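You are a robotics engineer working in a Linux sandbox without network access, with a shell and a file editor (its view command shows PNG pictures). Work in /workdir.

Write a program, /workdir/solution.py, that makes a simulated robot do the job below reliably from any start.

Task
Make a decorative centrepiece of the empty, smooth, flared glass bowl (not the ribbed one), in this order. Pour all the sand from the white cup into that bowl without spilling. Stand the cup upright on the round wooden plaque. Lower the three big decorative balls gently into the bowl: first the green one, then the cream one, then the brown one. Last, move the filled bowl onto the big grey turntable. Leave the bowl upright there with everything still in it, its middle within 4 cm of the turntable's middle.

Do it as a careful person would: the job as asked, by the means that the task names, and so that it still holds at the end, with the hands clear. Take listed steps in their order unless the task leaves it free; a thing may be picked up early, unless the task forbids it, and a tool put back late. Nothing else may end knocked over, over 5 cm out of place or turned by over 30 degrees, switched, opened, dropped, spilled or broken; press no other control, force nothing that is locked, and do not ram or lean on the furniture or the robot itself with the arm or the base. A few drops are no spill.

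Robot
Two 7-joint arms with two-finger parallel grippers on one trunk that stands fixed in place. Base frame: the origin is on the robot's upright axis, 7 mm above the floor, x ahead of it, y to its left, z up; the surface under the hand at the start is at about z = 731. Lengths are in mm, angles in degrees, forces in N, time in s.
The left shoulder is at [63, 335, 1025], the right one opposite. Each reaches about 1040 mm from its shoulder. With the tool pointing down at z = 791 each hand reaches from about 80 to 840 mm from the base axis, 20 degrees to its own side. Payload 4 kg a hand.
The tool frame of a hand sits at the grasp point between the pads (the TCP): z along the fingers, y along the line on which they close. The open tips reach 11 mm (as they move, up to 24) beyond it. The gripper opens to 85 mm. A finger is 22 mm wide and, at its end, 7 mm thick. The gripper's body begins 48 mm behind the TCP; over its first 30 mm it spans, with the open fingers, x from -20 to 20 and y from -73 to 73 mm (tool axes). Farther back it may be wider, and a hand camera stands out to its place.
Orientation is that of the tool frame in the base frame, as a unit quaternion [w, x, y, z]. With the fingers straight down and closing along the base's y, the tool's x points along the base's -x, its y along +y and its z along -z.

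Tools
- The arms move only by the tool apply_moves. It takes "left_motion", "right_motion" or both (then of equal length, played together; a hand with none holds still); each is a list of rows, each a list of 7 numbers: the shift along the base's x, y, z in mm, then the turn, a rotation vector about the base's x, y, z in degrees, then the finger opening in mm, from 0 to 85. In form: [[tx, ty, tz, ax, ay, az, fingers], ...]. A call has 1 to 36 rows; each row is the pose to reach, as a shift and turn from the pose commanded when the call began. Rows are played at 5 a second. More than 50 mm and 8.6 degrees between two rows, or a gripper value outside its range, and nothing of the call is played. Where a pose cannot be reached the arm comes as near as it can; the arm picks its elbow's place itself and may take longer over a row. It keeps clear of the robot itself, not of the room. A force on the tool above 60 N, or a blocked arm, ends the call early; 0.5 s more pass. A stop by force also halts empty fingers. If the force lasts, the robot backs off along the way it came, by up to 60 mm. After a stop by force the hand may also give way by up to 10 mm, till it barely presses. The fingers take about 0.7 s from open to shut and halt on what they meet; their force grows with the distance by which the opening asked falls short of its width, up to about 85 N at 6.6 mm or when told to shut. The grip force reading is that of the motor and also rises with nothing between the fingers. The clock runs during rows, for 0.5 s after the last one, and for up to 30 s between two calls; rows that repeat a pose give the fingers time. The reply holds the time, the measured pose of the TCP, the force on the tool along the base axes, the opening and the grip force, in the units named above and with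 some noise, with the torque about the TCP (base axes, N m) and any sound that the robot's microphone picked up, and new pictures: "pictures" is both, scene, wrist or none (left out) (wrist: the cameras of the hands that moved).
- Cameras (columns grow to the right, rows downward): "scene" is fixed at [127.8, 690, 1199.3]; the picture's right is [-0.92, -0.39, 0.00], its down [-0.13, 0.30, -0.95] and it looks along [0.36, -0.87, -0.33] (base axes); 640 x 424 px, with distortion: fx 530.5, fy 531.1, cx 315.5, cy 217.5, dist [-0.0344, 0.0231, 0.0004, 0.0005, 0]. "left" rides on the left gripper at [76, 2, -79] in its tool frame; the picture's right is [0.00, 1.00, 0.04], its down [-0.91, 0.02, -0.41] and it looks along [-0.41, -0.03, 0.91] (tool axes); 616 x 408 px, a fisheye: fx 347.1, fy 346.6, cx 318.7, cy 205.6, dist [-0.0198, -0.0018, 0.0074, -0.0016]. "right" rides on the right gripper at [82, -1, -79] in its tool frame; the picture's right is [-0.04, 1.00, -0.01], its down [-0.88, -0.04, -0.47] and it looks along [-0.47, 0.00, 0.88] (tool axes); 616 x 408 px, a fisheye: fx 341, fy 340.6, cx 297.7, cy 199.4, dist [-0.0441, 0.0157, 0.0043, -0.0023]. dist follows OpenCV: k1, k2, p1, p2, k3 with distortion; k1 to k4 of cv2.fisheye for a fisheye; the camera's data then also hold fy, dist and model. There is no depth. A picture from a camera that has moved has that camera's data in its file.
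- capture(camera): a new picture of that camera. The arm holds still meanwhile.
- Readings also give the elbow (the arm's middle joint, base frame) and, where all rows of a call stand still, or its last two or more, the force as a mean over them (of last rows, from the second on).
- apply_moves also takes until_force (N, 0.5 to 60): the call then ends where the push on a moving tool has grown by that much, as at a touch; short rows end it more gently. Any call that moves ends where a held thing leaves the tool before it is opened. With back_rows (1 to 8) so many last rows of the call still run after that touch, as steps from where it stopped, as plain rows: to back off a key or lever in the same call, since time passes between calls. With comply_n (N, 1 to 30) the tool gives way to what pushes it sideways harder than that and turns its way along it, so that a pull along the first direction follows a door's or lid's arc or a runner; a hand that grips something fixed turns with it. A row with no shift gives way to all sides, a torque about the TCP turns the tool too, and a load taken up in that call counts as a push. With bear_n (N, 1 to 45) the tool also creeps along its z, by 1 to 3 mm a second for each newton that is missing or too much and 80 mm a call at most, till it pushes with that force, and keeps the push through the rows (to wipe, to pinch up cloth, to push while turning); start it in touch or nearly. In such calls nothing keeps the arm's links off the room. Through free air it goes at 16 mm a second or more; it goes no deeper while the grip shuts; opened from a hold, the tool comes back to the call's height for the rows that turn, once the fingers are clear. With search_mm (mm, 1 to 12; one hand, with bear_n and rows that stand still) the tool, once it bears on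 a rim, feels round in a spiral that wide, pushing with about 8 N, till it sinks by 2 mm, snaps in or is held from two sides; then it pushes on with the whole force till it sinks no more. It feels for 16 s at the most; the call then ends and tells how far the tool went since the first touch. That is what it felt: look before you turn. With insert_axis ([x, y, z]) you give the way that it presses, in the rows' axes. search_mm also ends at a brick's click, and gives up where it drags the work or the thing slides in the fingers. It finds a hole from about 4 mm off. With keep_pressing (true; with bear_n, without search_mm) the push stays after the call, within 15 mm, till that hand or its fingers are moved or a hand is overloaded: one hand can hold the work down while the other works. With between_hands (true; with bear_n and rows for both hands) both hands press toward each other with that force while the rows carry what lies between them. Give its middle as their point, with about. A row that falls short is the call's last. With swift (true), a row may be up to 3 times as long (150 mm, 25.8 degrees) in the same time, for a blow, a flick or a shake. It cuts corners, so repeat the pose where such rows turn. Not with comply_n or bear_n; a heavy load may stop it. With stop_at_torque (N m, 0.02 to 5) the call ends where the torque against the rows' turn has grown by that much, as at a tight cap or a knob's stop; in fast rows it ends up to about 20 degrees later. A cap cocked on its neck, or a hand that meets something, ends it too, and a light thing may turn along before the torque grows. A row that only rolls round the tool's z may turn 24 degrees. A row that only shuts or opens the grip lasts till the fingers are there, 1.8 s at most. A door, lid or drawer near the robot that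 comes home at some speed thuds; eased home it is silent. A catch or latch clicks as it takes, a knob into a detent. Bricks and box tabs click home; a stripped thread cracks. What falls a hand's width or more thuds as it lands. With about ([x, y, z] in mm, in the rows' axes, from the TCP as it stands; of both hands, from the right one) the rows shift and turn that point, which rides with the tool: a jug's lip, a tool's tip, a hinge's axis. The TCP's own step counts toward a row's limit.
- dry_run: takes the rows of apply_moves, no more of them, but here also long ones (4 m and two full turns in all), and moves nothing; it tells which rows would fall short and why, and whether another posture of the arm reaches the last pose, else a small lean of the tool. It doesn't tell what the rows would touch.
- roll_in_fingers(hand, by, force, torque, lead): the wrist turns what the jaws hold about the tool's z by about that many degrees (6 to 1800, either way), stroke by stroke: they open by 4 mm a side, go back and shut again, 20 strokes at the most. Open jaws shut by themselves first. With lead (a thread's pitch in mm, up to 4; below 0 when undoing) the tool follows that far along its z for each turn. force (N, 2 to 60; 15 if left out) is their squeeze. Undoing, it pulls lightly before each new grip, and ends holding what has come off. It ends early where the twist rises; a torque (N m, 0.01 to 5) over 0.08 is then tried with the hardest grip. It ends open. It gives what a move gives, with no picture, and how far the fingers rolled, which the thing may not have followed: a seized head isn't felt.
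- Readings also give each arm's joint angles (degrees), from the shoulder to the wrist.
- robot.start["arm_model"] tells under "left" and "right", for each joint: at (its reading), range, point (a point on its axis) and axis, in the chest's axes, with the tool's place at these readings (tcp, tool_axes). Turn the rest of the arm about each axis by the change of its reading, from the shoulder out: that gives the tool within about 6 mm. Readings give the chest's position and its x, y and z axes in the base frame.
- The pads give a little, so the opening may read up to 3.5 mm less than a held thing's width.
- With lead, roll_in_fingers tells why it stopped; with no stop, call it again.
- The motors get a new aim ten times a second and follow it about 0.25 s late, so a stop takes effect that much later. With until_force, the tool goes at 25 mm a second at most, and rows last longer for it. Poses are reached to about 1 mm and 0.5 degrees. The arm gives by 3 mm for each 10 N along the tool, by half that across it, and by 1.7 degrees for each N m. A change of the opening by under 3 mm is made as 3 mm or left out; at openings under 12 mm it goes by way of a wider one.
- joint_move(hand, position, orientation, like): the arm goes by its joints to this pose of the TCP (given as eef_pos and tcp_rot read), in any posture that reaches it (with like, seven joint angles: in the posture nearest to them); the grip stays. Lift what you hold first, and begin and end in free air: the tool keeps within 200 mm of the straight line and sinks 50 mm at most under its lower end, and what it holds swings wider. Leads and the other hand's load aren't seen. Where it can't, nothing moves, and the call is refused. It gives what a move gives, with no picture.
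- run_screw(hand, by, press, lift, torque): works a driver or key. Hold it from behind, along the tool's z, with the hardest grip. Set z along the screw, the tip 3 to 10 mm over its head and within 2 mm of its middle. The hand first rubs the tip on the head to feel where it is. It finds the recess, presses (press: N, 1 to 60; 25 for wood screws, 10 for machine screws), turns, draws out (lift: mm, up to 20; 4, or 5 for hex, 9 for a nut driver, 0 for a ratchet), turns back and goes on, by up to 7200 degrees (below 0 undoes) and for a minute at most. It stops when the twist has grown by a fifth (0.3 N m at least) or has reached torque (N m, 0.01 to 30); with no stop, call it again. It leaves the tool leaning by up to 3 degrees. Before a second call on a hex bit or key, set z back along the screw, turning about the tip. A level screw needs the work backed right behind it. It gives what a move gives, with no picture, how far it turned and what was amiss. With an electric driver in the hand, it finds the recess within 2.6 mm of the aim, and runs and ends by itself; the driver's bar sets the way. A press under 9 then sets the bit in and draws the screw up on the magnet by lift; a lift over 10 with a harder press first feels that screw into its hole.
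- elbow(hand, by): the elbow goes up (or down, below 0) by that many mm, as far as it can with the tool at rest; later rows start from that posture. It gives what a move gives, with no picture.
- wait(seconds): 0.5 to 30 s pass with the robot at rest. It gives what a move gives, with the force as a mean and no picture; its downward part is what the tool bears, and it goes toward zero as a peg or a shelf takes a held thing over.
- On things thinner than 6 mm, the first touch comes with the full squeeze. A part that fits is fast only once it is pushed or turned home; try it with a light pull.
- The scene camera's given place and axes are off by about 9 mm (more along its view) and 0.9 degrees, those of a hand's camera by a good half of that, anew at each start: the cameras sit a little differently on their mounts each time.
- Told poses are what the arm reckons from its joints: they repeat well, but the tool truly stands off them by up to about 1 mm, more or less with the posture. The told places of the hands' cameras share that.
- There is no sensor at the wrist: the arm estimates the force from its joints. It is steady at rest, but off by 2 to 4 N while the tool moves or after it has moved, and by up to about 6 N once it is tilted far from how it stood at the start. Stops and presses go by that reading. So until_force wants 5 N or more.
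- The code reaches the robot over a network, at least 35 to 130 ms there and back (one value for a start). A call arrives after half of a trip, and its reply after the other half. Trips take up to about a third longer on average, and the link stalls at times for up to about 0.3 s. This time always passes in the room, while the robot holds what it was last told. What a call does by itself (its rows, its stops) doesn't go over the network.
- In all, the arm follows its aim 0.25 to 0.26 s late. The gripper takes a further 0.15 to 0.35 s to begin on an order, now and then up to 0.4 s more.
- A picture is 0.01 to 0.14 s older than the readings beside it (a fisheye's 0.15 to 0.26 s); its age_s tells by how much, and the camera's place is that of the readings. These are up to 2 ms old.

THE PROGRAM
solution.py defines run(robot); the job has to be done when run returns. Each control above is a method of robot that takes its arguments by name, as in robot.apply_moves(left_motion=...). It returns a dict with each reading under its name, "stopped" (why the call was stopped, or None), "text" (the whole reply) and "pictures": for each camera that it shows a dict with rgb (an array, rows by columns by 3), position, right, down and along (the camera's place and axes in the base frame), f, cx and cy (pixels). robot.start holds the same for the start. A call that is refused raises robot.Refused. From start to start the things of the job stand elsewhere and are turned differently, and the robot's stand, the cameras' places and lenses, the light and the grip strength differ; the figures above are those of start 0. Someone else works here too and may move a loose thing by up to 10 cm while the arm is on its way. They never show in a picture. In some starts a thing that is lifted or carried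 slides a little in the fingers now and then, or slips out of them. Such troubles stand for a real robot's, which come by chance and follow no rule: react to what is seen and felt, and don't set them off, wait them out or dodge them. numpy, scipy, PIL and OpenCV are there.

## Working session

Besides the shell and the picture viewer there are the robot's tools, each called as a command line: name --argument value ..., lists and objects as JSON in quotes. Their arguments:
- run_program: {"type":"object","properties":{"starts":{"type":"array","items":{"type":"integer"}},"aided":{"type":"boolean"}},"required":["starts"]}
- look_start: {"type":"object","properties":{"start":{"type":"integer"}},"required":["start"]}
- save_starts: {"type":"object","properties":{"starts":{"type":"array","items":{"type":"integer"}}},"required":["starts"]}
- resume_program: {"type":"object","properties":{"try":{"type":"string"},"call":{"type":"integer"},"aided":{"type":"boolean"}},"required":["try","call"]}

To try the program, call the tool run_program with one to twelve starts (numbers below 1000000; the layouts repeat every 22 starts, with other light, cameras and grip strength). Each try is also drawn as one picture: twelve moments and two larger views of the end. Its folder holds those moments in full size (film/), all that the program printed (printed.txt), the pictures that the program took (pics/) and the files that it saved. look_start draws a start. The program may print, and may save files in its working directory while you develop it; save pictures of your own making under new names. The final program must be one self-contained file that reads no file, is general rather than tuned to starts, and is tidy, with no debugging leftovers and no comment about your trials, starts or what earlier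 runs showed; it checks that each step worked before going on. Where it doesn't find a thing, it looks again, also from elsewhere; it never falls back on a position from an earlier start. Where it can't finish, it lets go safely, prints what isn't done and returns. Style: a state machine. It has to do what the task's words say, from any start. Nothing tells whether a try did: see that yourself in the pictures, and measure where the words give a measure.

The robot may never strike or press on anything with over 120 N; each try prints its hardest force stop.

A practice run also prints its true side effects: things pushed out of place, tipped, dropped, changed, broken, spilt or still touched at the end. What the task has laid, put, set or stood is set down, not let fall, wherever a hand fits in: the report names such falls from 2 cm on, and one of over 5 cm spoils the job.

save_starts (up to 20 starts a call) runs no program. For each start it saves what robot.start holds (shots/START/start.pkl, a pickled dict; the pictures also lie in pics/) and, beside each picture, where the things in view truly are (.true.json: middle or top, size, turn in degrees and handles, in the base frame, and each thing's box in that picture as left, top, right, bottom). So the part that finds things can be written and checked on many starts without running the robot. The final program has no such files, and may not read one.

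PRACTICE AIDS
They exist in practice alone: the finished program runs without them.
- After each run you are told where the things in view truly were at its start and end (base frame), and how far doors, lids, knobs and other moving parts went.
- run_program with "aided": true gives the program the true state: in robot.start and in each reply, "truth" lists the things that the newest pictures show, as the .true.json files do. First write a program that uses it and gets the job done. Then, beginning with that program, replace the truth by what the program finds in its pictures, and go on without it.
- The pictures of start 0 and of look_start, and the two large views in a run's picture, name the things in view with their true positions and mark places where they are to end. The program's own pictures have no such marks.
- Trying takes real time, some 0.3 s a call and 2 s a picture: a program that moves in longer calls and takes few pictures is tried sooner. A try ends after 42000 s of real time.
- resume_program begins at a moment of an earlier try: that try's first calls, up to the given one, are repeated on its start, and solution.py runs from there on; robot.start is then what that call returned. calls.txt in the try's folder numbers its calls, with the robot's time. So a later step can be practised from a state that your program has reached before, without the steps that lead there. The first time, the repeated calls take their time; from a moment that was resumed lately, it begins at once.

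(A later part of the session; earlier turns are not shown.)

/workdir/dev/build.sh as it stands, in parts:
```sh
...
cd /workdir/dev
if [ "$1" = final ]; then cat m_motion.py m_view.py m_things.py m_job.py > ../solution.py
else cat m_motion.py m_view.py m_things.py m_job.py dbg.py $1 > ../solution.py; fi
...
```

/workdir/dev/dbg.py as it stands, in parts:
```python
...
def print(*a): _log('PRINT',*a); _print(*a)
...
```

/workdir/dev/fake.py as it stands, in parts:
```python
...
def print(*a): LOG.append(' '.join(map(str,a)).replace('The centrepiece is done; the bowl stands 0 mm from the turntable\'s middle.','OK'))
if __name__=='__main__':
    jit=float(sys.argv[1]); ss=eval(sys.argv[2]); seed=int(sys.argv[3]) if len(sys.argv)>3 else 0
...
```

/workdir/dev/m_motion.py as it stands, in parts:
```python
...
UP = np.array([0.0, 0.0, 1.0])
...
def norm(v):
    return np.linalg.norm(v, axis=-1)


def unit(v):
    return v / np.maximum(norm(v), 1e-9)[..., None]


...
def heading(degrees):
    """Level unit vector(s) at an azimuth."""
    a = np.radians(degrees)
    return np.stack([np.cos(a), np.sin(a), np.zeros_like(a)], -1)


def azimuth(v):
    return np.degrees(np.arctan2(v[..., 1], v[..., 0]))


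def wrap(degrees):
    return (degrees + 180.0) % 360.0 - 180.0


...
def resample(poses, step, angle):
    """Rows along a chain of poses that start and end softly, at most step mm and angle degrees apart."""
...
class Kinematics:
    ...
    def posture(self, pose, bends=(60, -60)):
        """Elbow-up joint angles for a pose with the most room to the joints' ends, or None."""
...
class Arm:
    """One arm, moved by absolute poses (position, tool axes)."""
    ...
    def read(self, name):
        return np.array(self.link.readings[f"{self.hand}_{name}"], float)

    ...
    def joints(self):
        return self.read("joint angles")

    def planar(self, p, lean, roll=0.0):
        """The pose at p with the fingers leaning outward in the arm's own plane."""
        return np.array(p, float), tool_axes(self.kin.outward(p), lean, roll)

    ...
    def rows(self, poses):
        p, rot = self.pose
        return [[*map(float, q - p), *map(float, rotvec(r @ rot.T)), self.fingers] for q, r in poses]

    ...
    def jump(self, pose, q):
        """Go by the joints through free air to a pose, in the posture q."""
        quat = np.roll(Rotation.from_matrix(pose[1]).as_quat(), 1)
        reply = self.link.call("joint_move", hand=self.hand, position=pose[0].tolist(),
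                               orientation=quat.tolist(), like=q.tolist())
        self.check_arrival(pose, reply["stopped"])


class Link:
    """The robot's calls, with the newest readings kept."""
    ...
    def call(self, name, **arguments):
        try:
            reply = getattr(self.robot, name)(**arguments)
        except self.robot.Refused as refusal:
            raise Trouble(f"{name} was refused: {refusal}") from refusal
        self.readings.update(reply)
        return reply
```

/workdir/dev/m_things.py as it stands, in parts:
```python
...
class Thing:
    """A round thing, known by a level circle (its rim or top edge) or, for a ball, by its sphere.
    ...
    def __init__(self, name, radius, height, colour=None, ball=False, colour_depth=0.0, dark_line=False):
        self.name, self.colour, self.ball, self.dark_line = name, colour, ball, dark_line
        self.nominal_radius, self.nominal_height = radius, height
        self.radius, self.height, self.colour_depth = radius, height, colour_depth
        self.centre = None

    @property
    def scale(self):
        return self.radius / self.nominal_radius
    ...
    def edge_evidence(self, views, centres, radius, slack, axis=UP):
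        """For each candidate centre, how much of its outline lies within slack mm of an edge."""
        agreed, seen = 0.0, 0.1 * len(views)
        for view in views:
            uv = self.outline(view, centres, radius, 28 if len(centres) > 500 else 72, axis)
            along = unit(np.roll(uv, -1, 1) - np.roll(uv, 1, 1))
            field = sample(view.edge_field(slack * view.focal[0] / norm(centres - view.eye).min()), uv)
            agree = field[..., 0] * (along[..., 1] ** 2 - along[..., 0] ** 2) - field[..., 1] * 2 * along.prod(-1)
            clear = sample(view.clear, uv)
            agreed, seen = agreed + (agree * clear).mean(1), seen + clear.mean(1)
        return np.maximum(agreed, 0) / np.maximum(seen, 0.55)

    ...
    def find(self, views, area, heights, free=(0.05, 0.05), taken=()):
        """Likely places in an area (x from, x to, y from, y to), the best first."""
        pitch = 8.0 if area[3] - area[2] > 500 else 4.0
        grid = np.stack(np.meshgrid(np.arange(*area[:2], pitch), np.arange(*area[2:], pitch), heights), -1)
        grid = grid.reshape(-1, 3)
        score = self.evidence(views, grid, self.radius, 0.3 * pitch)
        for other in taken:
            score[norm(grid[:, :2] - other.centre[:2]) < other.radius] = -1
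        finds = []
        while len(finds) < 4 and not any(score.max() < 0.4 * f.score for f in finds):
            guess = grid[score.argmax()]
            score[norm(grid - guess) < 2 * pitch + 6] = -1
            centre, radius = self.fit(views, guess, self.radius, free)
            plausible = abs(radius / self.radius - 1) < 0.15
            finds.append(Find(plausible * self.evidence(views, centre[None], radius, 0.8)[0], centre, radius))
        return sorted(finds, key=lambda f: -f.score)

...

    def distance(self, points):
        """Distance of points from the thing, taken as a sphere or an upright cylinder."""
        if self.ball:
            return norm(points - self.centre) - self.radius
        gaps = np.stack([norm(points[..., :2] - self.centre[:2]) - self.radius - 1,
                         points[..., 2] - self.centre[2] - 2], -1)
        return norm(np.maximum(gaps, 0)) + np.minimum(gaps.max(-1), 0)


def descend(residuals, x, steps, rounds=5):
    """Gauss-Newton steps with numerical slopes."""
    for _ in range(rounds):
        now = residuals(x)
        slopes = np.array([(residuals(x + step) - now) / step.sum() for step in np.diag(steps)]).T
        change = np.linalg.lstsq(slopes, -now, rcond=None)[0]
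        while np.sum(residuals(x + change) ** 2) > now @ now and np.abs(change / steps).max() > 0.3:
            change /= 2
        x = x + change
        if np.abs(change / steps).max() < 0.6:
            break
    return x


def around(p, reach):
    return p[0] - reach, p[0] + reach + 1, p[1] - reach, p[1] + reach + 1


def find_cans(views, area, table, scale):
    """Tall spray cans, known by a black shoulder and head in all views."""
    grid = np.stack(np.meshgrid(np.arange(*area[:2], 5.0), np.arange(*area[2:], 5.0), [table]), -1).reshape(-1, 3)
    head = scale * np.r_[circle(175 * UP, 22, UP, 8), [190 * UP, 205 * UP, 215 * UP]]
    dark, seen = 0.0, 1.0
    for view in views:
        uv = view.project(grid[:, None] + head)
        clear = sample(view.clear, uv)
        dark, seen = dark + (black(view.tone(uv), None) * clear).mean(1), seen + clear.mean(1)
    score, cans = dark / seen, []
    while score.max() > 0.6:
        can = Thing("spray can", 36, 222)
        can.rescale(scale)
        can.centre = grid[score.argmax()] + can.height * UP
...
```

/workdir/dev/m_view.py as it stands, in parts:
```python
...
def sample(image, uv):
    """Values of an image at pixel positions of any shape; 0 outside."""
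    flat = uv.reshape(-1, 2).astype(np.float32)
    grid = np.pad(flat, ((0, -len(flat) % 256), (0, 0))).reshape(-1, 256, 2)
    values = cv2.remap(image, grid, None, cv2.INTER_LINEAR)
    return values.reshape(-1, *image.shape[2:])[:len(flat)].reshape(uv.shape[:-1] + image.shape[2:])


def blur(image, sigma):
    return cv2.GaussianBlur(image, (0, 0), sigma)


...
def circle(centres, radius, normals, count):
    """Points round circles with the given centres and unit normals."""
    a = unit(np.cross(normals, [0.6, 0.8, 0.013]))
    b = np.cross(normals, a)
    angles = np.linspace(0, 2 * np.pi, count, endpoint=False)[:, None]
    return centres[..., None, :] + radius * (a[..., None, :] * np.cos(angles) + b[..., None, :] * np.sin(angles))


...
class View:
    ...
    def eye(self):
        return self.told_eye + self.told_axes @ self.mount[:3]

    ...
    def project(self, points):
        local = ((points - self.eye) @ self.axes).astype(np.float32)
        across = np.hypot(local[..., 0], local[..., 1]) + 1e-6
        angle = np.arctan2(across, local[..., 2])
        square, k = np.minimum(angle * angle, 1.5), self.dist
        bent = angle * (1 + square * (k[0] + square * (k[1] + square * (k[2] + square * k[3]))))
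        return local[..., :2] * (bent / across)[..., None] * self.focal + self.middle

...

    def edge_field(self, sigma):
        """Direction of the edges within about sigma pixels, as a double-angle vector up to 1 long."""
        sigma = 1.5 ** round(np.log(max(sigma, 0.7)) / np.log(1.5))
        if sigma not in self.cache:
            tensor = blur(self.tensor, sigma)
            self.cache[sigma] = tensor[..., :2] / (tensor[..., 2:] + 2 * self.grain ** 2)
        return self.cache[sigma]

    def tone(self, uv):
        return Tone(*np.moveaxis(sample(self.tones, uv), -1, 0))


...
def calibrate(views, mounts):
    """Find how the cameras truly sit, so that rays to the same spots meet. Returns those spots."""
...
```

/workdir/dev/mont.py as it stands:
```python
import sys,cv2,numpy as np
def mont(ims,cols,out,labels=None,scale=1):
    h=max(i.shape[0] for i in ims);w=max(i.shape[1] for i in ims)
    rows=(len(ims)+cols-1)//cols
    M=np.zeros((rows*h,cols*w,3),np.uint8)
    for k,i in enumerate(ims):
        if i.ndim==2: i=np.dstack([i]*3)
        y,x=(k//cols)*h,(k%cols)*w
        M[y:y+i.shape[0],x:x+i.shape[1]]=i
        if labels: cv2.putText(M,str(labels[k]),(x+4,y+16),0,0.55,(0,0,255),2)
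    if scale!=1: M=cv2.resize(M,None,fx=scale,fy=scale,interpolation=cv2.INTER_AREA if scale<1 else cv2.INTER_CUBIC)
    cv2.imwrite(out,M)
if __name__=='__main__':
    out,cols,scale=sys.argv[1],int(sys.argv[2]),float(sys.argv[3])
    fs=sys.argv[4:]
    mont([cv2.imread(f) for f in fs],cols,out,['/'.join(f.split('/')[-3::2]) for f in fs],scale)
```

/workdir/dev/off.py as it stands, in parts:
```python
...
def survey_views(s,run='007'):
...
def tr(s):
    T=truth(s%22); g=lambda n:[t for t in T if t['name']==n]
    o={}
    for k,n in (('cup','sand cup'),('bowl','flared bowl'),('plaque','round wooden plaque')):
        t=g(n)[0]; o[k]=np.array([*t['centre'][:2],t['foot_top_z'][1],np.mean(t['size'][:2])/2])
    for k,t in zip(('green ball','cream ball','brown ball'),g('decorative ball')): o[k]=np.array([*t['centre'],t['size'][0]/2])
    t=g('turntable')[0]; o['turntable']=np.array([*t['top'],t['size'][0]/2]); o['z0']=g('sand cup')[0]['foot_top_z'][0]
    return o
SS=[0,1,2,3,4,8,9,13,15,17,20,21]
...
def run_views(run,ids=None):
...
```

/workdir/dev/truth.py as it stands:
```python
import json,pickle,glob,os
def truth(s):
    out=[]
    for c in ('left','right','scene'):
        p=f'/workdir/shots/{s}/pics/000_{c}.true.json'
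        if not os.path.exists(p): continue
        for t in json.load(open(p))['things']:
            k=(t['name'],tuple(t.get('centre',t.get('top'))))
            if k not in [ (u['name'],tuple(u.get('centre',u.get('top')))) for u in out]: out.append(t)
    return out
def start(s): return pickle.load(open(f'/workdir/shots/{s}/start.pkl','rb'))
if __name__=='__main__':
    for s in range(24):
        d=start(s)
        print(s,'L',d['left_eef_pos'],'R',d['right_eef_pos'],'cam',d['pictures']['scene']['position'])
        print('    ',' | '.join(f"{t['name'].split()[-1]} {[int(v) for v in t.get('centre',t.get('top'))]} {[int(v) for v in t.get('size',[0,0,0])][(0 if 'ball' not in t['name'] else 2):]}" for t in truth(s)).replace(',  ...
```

View /workdir/v/a.png

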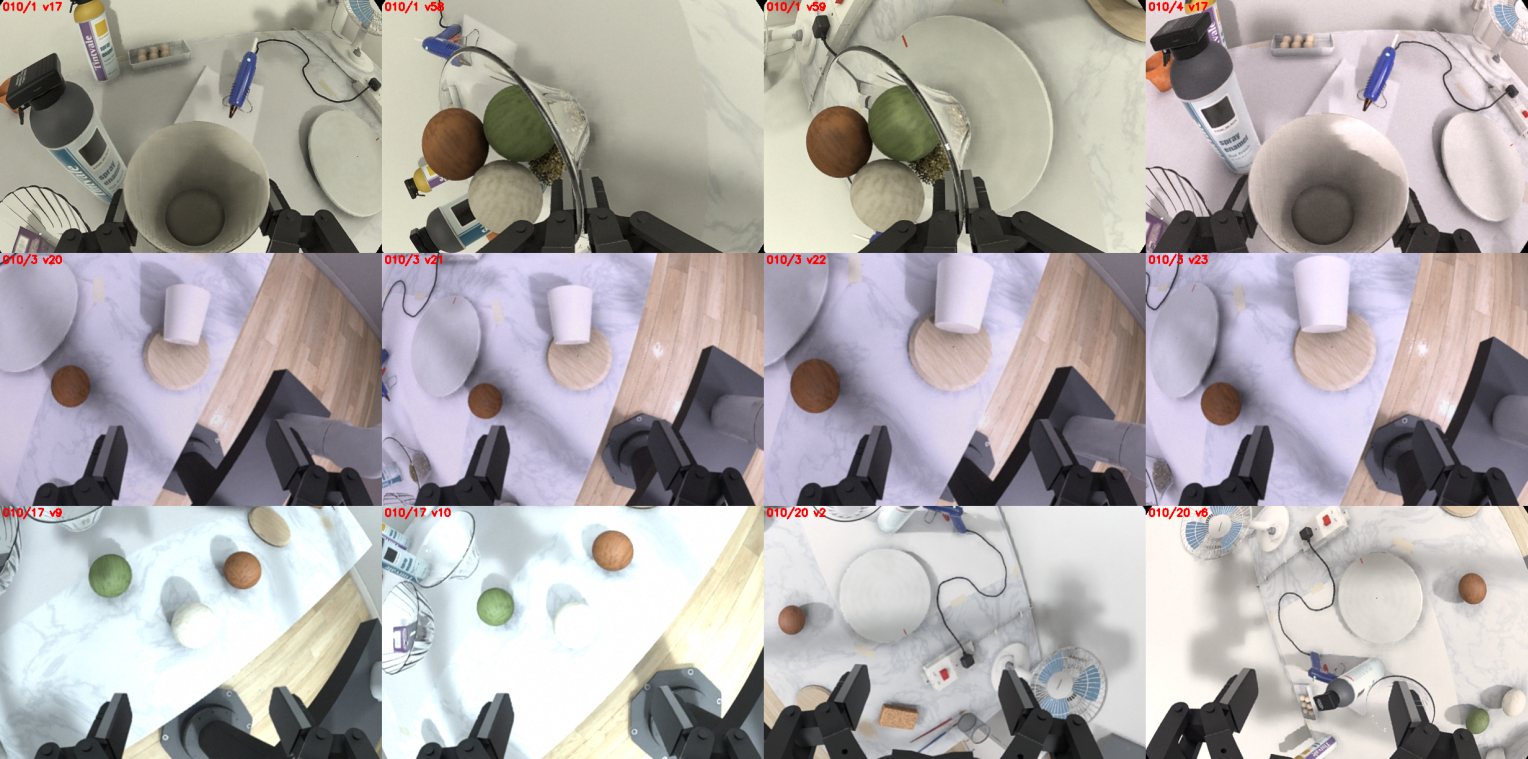

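```bash
cd /workdir/dev; cat m_motion.py > ../solution.py; cat >> ../solution.py <<'EOF'

def run(robot):
    np.set_printoptions(precision=1,suppress=True,linewidth=200)
    L=Link(robot); a=Arm(L,'left'); b=Arm(L,'right')
    p=b.planar([280,-640,1152],5); b.jump(p,b.kin.posture(p))
    R0=Rotation.from_quat([-0.579,0.753,-0.264,0.17]).as_matrix(); R1=Rotation.from_quat([-0.434,0.844,-0.291,0.12]).as_matrix()
    a.jump((np.array([713.5,87.6,990.]),R0),np.array([21,38,1,89,0,16,84.]))
    for P,R in (([713.5,87.6,935],R0),([697,-227,925],R1),([697,-227,950],R1),([697,-227,980],R1),([697,-227,890],R1),([740,-265,890],R1)):
        pose=(np.array(P,float),R); rows=a.rows(resample([a.pose,pose],16,3))
        d=robot.dry_run(left_motion=rows)
        r=L.call('apply_moves',left_motion=rows)
        print(a.pose[0]-P,a.joints.round(),a.read('ft_force'),d['text'][:150])
EOF
```

```text
(no output)
```

run_program --starts '[1]' --aided true

```text
start 1: the program ran to its end; ended at 27 s after 14 calls; force stops 0; side effects: none; picture: runs/011_start1/film.png
truly, at the start (base frame, mm): sand cup middle [521.0, 453.0, 832.0], turned -45.0 degrees; flared bowl middle [798.0, 64.0, 836.0], turned -93.0 degrees; round wooden plaque middle [502.0, -293.0, 794.0], turned -35.0 degrees; decorative ball middle [552.0, 124.0, 823.0], turned -155.0 degrees; decorative ball middle [483.0, -4.0, 823.0], turned -79.0 degrees; decorative ball middle [505.0, -136.0, 823.0], turned -93.0 degrees; turntable top [768.0, -276.0, 815.0], turned -93.0 degrees
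truly, at the end (base frame, mm): sand cup middle [521.0, 453.0, 832.0], turned -45.0 degrees; flared bowl middle [798.0, 64.0, 836.0], turned -93.0 degrees; round wooden plaque middle [502.0, -293.0, 794.0], turned -35.0 degrees; decorative ball middle [552.0, 124.0, 823.0], turned -155.0 degrees; decorative ball middle [483.0, -4.0, 823.0], turned -79.0 degrees; decorative ball middle [505.0, -136.0, 823.0], turned -93.0 degrees; turntable top [768.0, -276.0, 815.0], turned -93.0 degrees; turntable plate middle [768.0, -276.0, 811.0], turned to 0.0 degrees (shut 0.0, open 360.0); painting turntable middle [768.0, -276.0, 796.0], turned -93.0 degrees; outlet switch middle [798.0, -553.0, 827.0], turned to 14.0 degrees (shut -14.0, open 14.0); glue gun middle [1017.0, -140.0, 820.0], turned -48.0 degrees; loaded glue stick middle [1035.0, -160.0, 882.0], slid to 30.8 (shut 0.0, open 103.0); glue gun plug middle [878.0, -557.0, 830.0], turned -93.0 degrees; sheet of paper middle [995.0, -80.0, 790.0], its own corners [[964.0, 47.0, 804.0], [865.0, -54.0, 788.0], [1023.0, -210.0, 788.0], [1122.0, -110.0, 806.0]], 100% lying open; sanding block middle [649.0, -579.0, 803.0], turned 17.0 degrees; glue gun cord middle [1054.0, -381.0, 799.0]
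truly, parts that move: black can trigger turns from 0 (shut) to 17 (open) degrees: -0 at the start, -0 to -0 on the way, -0 at the end; wire stand turns from 0 (shut) to 60 (open) degrees: 0.4 at the start, 0.4 to 0.4 on the way, 0.4 at the end; turntable plate turns from 0 (shut) to 360 (open) degrees: 0 at the start, 0 to 0 on the way, 0 at the end; glue gun trigger turns from 0 (shut) to 18 (open) degrees: -0 at the start, -0 to -0 on the way, -0 at the end; loaded glue stick slides from 0 (shut) to 103 (open) mm: 30.8 at the start, 30.8 to 30.8 on the way, 30.8 at the end; outlet switch turns from -14 (shut) to 14 (open) degrees: 14 at the start, 14 to 14 on the way, 14 at the end
[-0.2 -0.1  0.1] [21. 37.  1. 88.  1. 19. 83.] [0.9 0.  0.6] every row is in reach
[-0.3 -0.4  0.6] [40. 58. -5. 46.  6. 39. 81.] [ 0.4 -1.7  1.3] every row is in reach
[ 0.5  0.1 -0.8] [40. 57. -5. 43.  6. 43. 81.] [ 0.9 -0.3 -0.5] every row is in reach
[0.  0.8 0.6] [40. 56. -5. 40.  6. 47. 82.] [ 0.6 -0.2  0. ] every row is in reach
[-0.4 -0.4 -0.2] [41. 60. -2. 49.  5. 35. 81.] [ 1.6 -0.8  0.9] every row is in reach
[-0.1 -0.1 -0.2] [41. 74. -3. 16.  4. 53. 84.] [0.8 0.2 0.4] every row is in reach
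```

```bash
cd /workdir/dev; cat > t6.py <<'EOF'
from off import *
ims=[]
for run,ids in (('009_start0',[14,19]),('010_start1',[14,17]),('010_start4',[14,17]),('010_start3',[14,17])):
    V=run_views(run,ids)
    for i,v in V.items():
        p,R=v.pose; ax=R@unit(np.array([48.5,0.5,-30])); c=p+R@[21,1,-5]-0.9*86*ax
        uv = np.vstack([v.project(circle(c, 23 * np.sqrt(u), ax, 24)) for u in np.linspace(0.02, 1, 10)])
        level=v.soft.mean(2)+0.03
        g=sample(blur(np.abs(level/blur(level,4)-1),3),uv); t=v.tone(uv)
        print(run,i,(np.percentile(g,[5,50,95,100])*100),(np.percentile(t.yellow,[5,50,95])*100),np.percentile(t.light,[5,50,95]))
EOF
python3 t6.py; cat > t7.py <<'EOF'
from off import *
import pickle
def data():
    for s in SS:
        V,m=survey_views(s); calibrate(V,m); yield s,V[2:]
    for s in (1,2,3,4,17,20): yield s,list(run_views(f'010_start{s}',range(9)).values())
    for s in (2,17): yield s,list(run_views(f'010_start{s}',[9,10]).values())
if __name__=='__main__':
  for s,V in data():
    T=tr(s); b=Thing('c',T['green ball'][3]*0.99,33,cream,ball=True); z=T['green ball'][2]
    others=[]
    for k in ('cup','bowl','plaque','turntable','green ball','brown ball'):
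        t=Thing(k,T[k][3],1); t.centre=T[k][:3]; others.append(t)
    F=b.find(V,(200,950,-650,700) if len(V)>3 else around(T['cream ball'],180),[z],(0.3,0.3),others)
    print(s,*[f"{'*' if norm(f.centre-T['cream ball'][:3])<5 else ''}{f.score:.2f}(e{b.edge_evidence(V,f.centre[None],f.radius,0.8)[0]:.2f})@{f.centre[0]:.0f},{f.centre[1]:.0f}" for f in F])
EOF
python3 t7.py
```

```text
009_start0 14 [13.6 19.4 26.2 32.6] [24.  30.9 38.3] [-1.8 -1.4 -1. ]
009_start0 19 [ 1.   1.6  5.6 12. ] [4.  6.4 8.4] [-1.3 -1.1 -1. ]
010_start1 14 [13.5 19.3 27.9 31.1] [27.5 36.6 47.8] [-1.9 -1.4 -1.1]
010_start1 17 [0.6 1.5 4.6 7.9] [5.6 7.3 8.5] [-1.3 -1.1 -1. ]
010_start4 14 [12.9 17.9 25.3 31.1] [32.4 39.3 48.1] [-1.7 -1.3 -1. ]
010_start4 17 [0.8 1.4 4.2 6.5] [ 5.6  7.9 10.7] [-1.2 -1.  -0.9]
010_start3 14 [10.9 16.2 22.2 32.1] [30.2 36.  42.2] [-1.8 -1.4 -1. ]
010_start3 17 [0.6 1.3 4.1 6.3] [4.6 5.7 7. ] [-1.3 -1.1 -1. ]
0 *0.34(e0.35)@397,-9 0.22(e0.24)@475,-517 0.13(e0.35)@746,-496
1 *0.50(e0.58)@484,-5
2 *0.40(e0.47)@460,-91
3 *0.53(e0.54)@416,79
4 *0.51(e0.58)@421,115
8 *0.36(e0.44)@368,64 0.13(e0.32)@873,-393
9 *0.47(e0.57)@486,122
13 *0.44(e0.46)@406,198 0.18(e0.42)@892,-262
15 *0.52(e0.56)@482,40
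17 *0.17(e0.26)@443,-29 0.17(e0.22)@453,-557 0.16(e0.31)@847,-383 0.09(e0.27)@715,-549
20 *0.51(e0.57)@431,83
21 *0.39(e0.46)@391,57
1 *0.59(e0.64)@483,-5
2 *0.33(e0.44)@460,-92 0.14(e0.33)@808,-603
3 *0.62(e0.64)@415,80
4 *0.59(e0.63)@421,115
17 *0.26(e0.40)@443,-29 0.22(e0.26)@447,-541 0.19(e0.35)@848,-382 0.15(e0.23)@466,674
20 *0.49(e0.57)@431,83
2 *0.47(e0.60)@460,-92 0.24(e0.35)@273,-71
17 *0.28(e0.53)@443,-29 0.25(e0.34)@262,-29 0.22(e0.30)@330,141 0.12(e0.26)@282,-21
```

```bash
cd /workdir/dev; python3 - <<'EOF'
s=open('m_things.py').read()
s=s.replace('''        self.centre = None

    @property
    def scale''','''        self.centre, self.axis = None, UP

    @property
    def scale''')
s=s.replace('''            plausible = abs(radius / self.radius - 1) < 0.15
''','''            plausible = abs(radius - self.radius) < 2 * free[1] + 1 and abs(centre[2] - guess[2]) < 2 * free[0] + 4
''')
a=s.index("    def distance(self, points):"); b=s.index("def descend(")
s=s[:a]+'''    def distance(self, points):
        """Distance of points from the thing, taken as a sphere or a cylinder."""
        if self.ball:
            return norm(points - self.centre) - self.radius
        along = (points - self.centre) @ self.axis
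        gaps = np.stack([norm(np.cross(points - self.centre, self.axis)) - self.radius - 1,
                         np.maximum(along - 2, -along - self.height)], -1)
        return norm(np.maximum(gaps, 0)) + np.minimum(gaps.max(-1), 0)


def cup_evidence(cup, views, middles, axes, slack):
    """For cups in any attitude, how much of the rim, the foot and both flanks lies on edges."""
    count = 12 if len(middles) > 2000 else 28
    foot, half = 0.8 * cup.radius, axes * cup.height / 2
    taper = (cup.radius - foot) / cup.height
    spokes = circle(np.zeros_like(axes), 1.0, axes, count)
    agreed, seen = 0.0, 0.15 * len(views)
    for view in views:
        sight = view.eye - middles
        rise = np.sum(sight * axes, 1, keepdims=True)
        toward = sight - rise * axes
        cosine = np.clip((cup.radius + taper * (rise - cup.height / 2)) / norm(toward)[:, None], -1, 1)
        front = np.sum(spokes * unit(toward)[:, None], 2) > cosine
        lines = [((middles + half)[:, None] + cup.radius * spokes, front | (rise > cup.height / 2)),
                 ((middles - half)[:, None] + foot * spokes, front | (rise < -cup.height / 2))]
        for side in (-1, 1):
            spoke = cosine * unit(toward) + side * np.sqrt(1 - cosine ** 2) * unit(np.cross(axes, toward))
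            flank = np.linspace(middles - half + foot * spoke, middles + half + cup.radius * spoke, count // 2, axis=1)
            lines.append((flank, cosine < 1))
        for points, shown in lines:
            uv = view.project(points)
            weight = sample(view.clear, uv) * shown / (2.4 * count)
            agree = view.on_edge(uv, np.gradient(uv, axis=1), slack * view.focal[0] / np.median(norm(sight)))
            agreed, seen = agreed + (agree * weight).sum(1), seen + weight.sum(1)
    return agreed / seen


def find_fallen(cup, views, area, heights):
    """Score, rim centre and axis of a cup that lies or leans with its middle near one of these heights."""

    def axes(poses):
        return heading(poses[:, 3]) * np.cos(np.radians(poses[:, 4:])) + UP * np.sin(np.radians(poses[:, 4:]))

    def scores(poses, slack):
        return np.concatenate([cup_evidence(cup, views, part[:, :3], axes(part), slack)
                               for part in np.array_split(poses, 1 + len(poses) // 20000)])

    grid = np.meshgrid(np.arange(*area[:2], 8.0), np.arange(*area[2:], 8.0), heights, np.arange(0, 360, 15), 0)
    grid = np.stack(grid, -1).reshape(-1, 5)
    score, chance, finds = scores(grid, 3.0), np.random.default_rng(0), []
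    for _ in range(12):
        pose = grid[score.argmax()]
        score[(norm(grid[:, :3] - pose[:3]) < 25) & (np.abs(wrap(grid[:, 3] - pose[3])) < 40)] = -1
        for spread in (5, 4, 3, 2.2, 1.6, 1.1, 0.8):
            tries = np.vstack([pose, pose + chance.normal(size=(400, 5)) * spread * [1, 1, 1, 1.7, 2]])
            fits = scores(tries, 0.4 + 0.45 * spread)
            pose = tries[fits.argmax()]
        axis = axes(pose[None])[0]
        finds.append((fits.max(), pose[:3] + axis * cup.height / 2, axis))
    return sorted(finds, key=lambda find: -find[0])


'''+s[b:]
s=s.replace('''            along = unit(np.roll(uv, -1, 1) - np.roll(uv, 1, 1))
            field = sample(view.edge_field(slack * view.focal[0] / norm(centres - view.eye).min()), uv)
            agree = field[..., 0] * (along[..., 1] ** 2 - along[..., 0] ** 2) - field[..., 1] * 2 * along.prod(-1)
''','''            along = np.roll(uv, -1, 1) - np.roll(uv, 1, 1)
            agree = view.on_edge(uv, along, slack * view.focal[0] / norm(centres - view.eye).min())
''')
open('m_things.py','w').write(s)
s=open('m_view.py').read()
a=s.index("    def edge_field("); b=s.index("    def tone(")
s=s[:a]+'''    def on_edge(self, uv, along, sigma):
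        """Up to 1 where an edge runs along that direction within about sigma pixels; below 0 where one crosses it."""
        sigma = 1.5 ** round(np.log(max(sigma, 0.7)) / np.log(1.5))
        if sigma not in self.cache:
            tensor = blur(self.tensor, sigma)
            self.cache[sigma] = tensor[..., :2] / (tensor[..., 2:] + 2 * self.grain ** 2)
        field, along = sample(self.cache[sigma], uv), unit(along)
        return field[..., 0] * (along[..., 1] ** 2 - along[..., 0] ** 2) - field[..., 1] * 2 * along.prod(-1)

'''+s[b:]
open('m_view.py','w').write(s)
EOF
cat > t8.py <<'EOF'
from off import *
V=run_views('010_start3',range(20,36)); cup=Thing('cup',37.7,89)
print([ (i,v.eye.round()) for i,v in V.items()][:9])
for ids in ((20,21),(22,23),(20,),(21,22,23)):
    t=time.time(); F=find_fallen(cup,[V[i] for i in ids],around([430,-290],200),[807+40])
    print(ids,f'{time.time()-t:.1f}s',*[f'\n  {s:.2f} {c-a*44.5} az {azimuth(a):.0f} el {a[2]*57:.0f}' for s,c,a in F[:4]])
EOF
python3 t8.py; python3 - <<'EOF'
from off import *
for s in range(22):
    T=tr(s); print(s,[[round(norm(T[k][:2]-[63,y])) for k in ('bowl','turntable')] for y in (335,-335)],end='; ')
EOF
```

```text
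[(20, array([ 454., -209., 1195.])), (21, array([ 354., -270., 1197.])), (22, array([ 453., -209., 1109.])), (23, array([ 354., -270., 1112.])), (24, array([ 430., -403., 1115.])), (25, array([ 401., -306., 1115.])), (26, array([ 446., -233., 1114.])), (27, array([ 503., -188., 1114.])), (28, array([ 425., -205., 1115.]))]
(20, 21) 1.4s 
  0.71 [ 460.5 -350.2  855.3] az -63 el 5 
  0.61 [ 549.2 -148.8  859. ] az -134 el 50 
  0.52 [ 462.2 -352.4  860.1] az 108 el -16 
  0.46 [ 574.5 -146.2  839.6] az 156 el -28
(22, 23) 1.4s 
  0.70 [ 460.5 -350.7  853.5] az -64 el 6 
  0.63 [ 558.1 -142.9  841. ] az 31 el -42 
  0.51 [ 582.2 -130.9  824. ] az -156 el 31 
  0.48 [ 462.3 -356.1  858.2] az 113 el -27
(20,) 0.7s 
  0.72 [ 460.1 -350.6  855.3] az -63 el 6 
  0.53 [ 572.2 -154.   838.1] az 155 el -20 
  0.51 [ 464.2 -353.5  861.8] az 110 el -22 
  0.45 [ 544.3 -155.   834.7] az -133 el -7
(21, 22, 23) 1.9s 
  0.70 [ 460.5 -350.2  854.2] az -63 el 6 
  0.57 [ 580.2 -133.4  818.9] az -161 el 38 
  0.56 [ 564.7 -139.3  841. ] az 30 el -41 
  0.49 [ 463.9 -359.6  853.8] az 108 el -25
0 [[686, 856], [765, 643]]; 1 [[783, 933], [836, 707]]; 2 [[734, 937], [667, 653]]; 3 [[686, 868], [822, 700]]; 4 [[703, 886], [803, 684]]; 5 [[656, 868], [774, 732]]; 6 [[706, 874], [808, 702]]; 7 [[695, 854], [836, 689]]; 8 [[737, 904], [780, 645]]; 9 [[766, 897], [813, 677]]; 10 [[790, 931], [840, 695]]; 11 [[784, 954], [862, 759]]; 12 [[688, 851], [835, 691]]; 13 [[685, 840], [825, 679]]; 14 [[763, 906], [857, 718]]; 15 [[725, 876], [841, 719]]; 16 [[695, 871], [742, 627]]; 17 [[744, 897], [747, 632]]; 18 [[763, 927], [753, 627]]; 19 [[646, 803], [807, 680]]; 20 [[723, 864], [716, 622]]; 21 [[694, 854], [745, 621]]; 
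```

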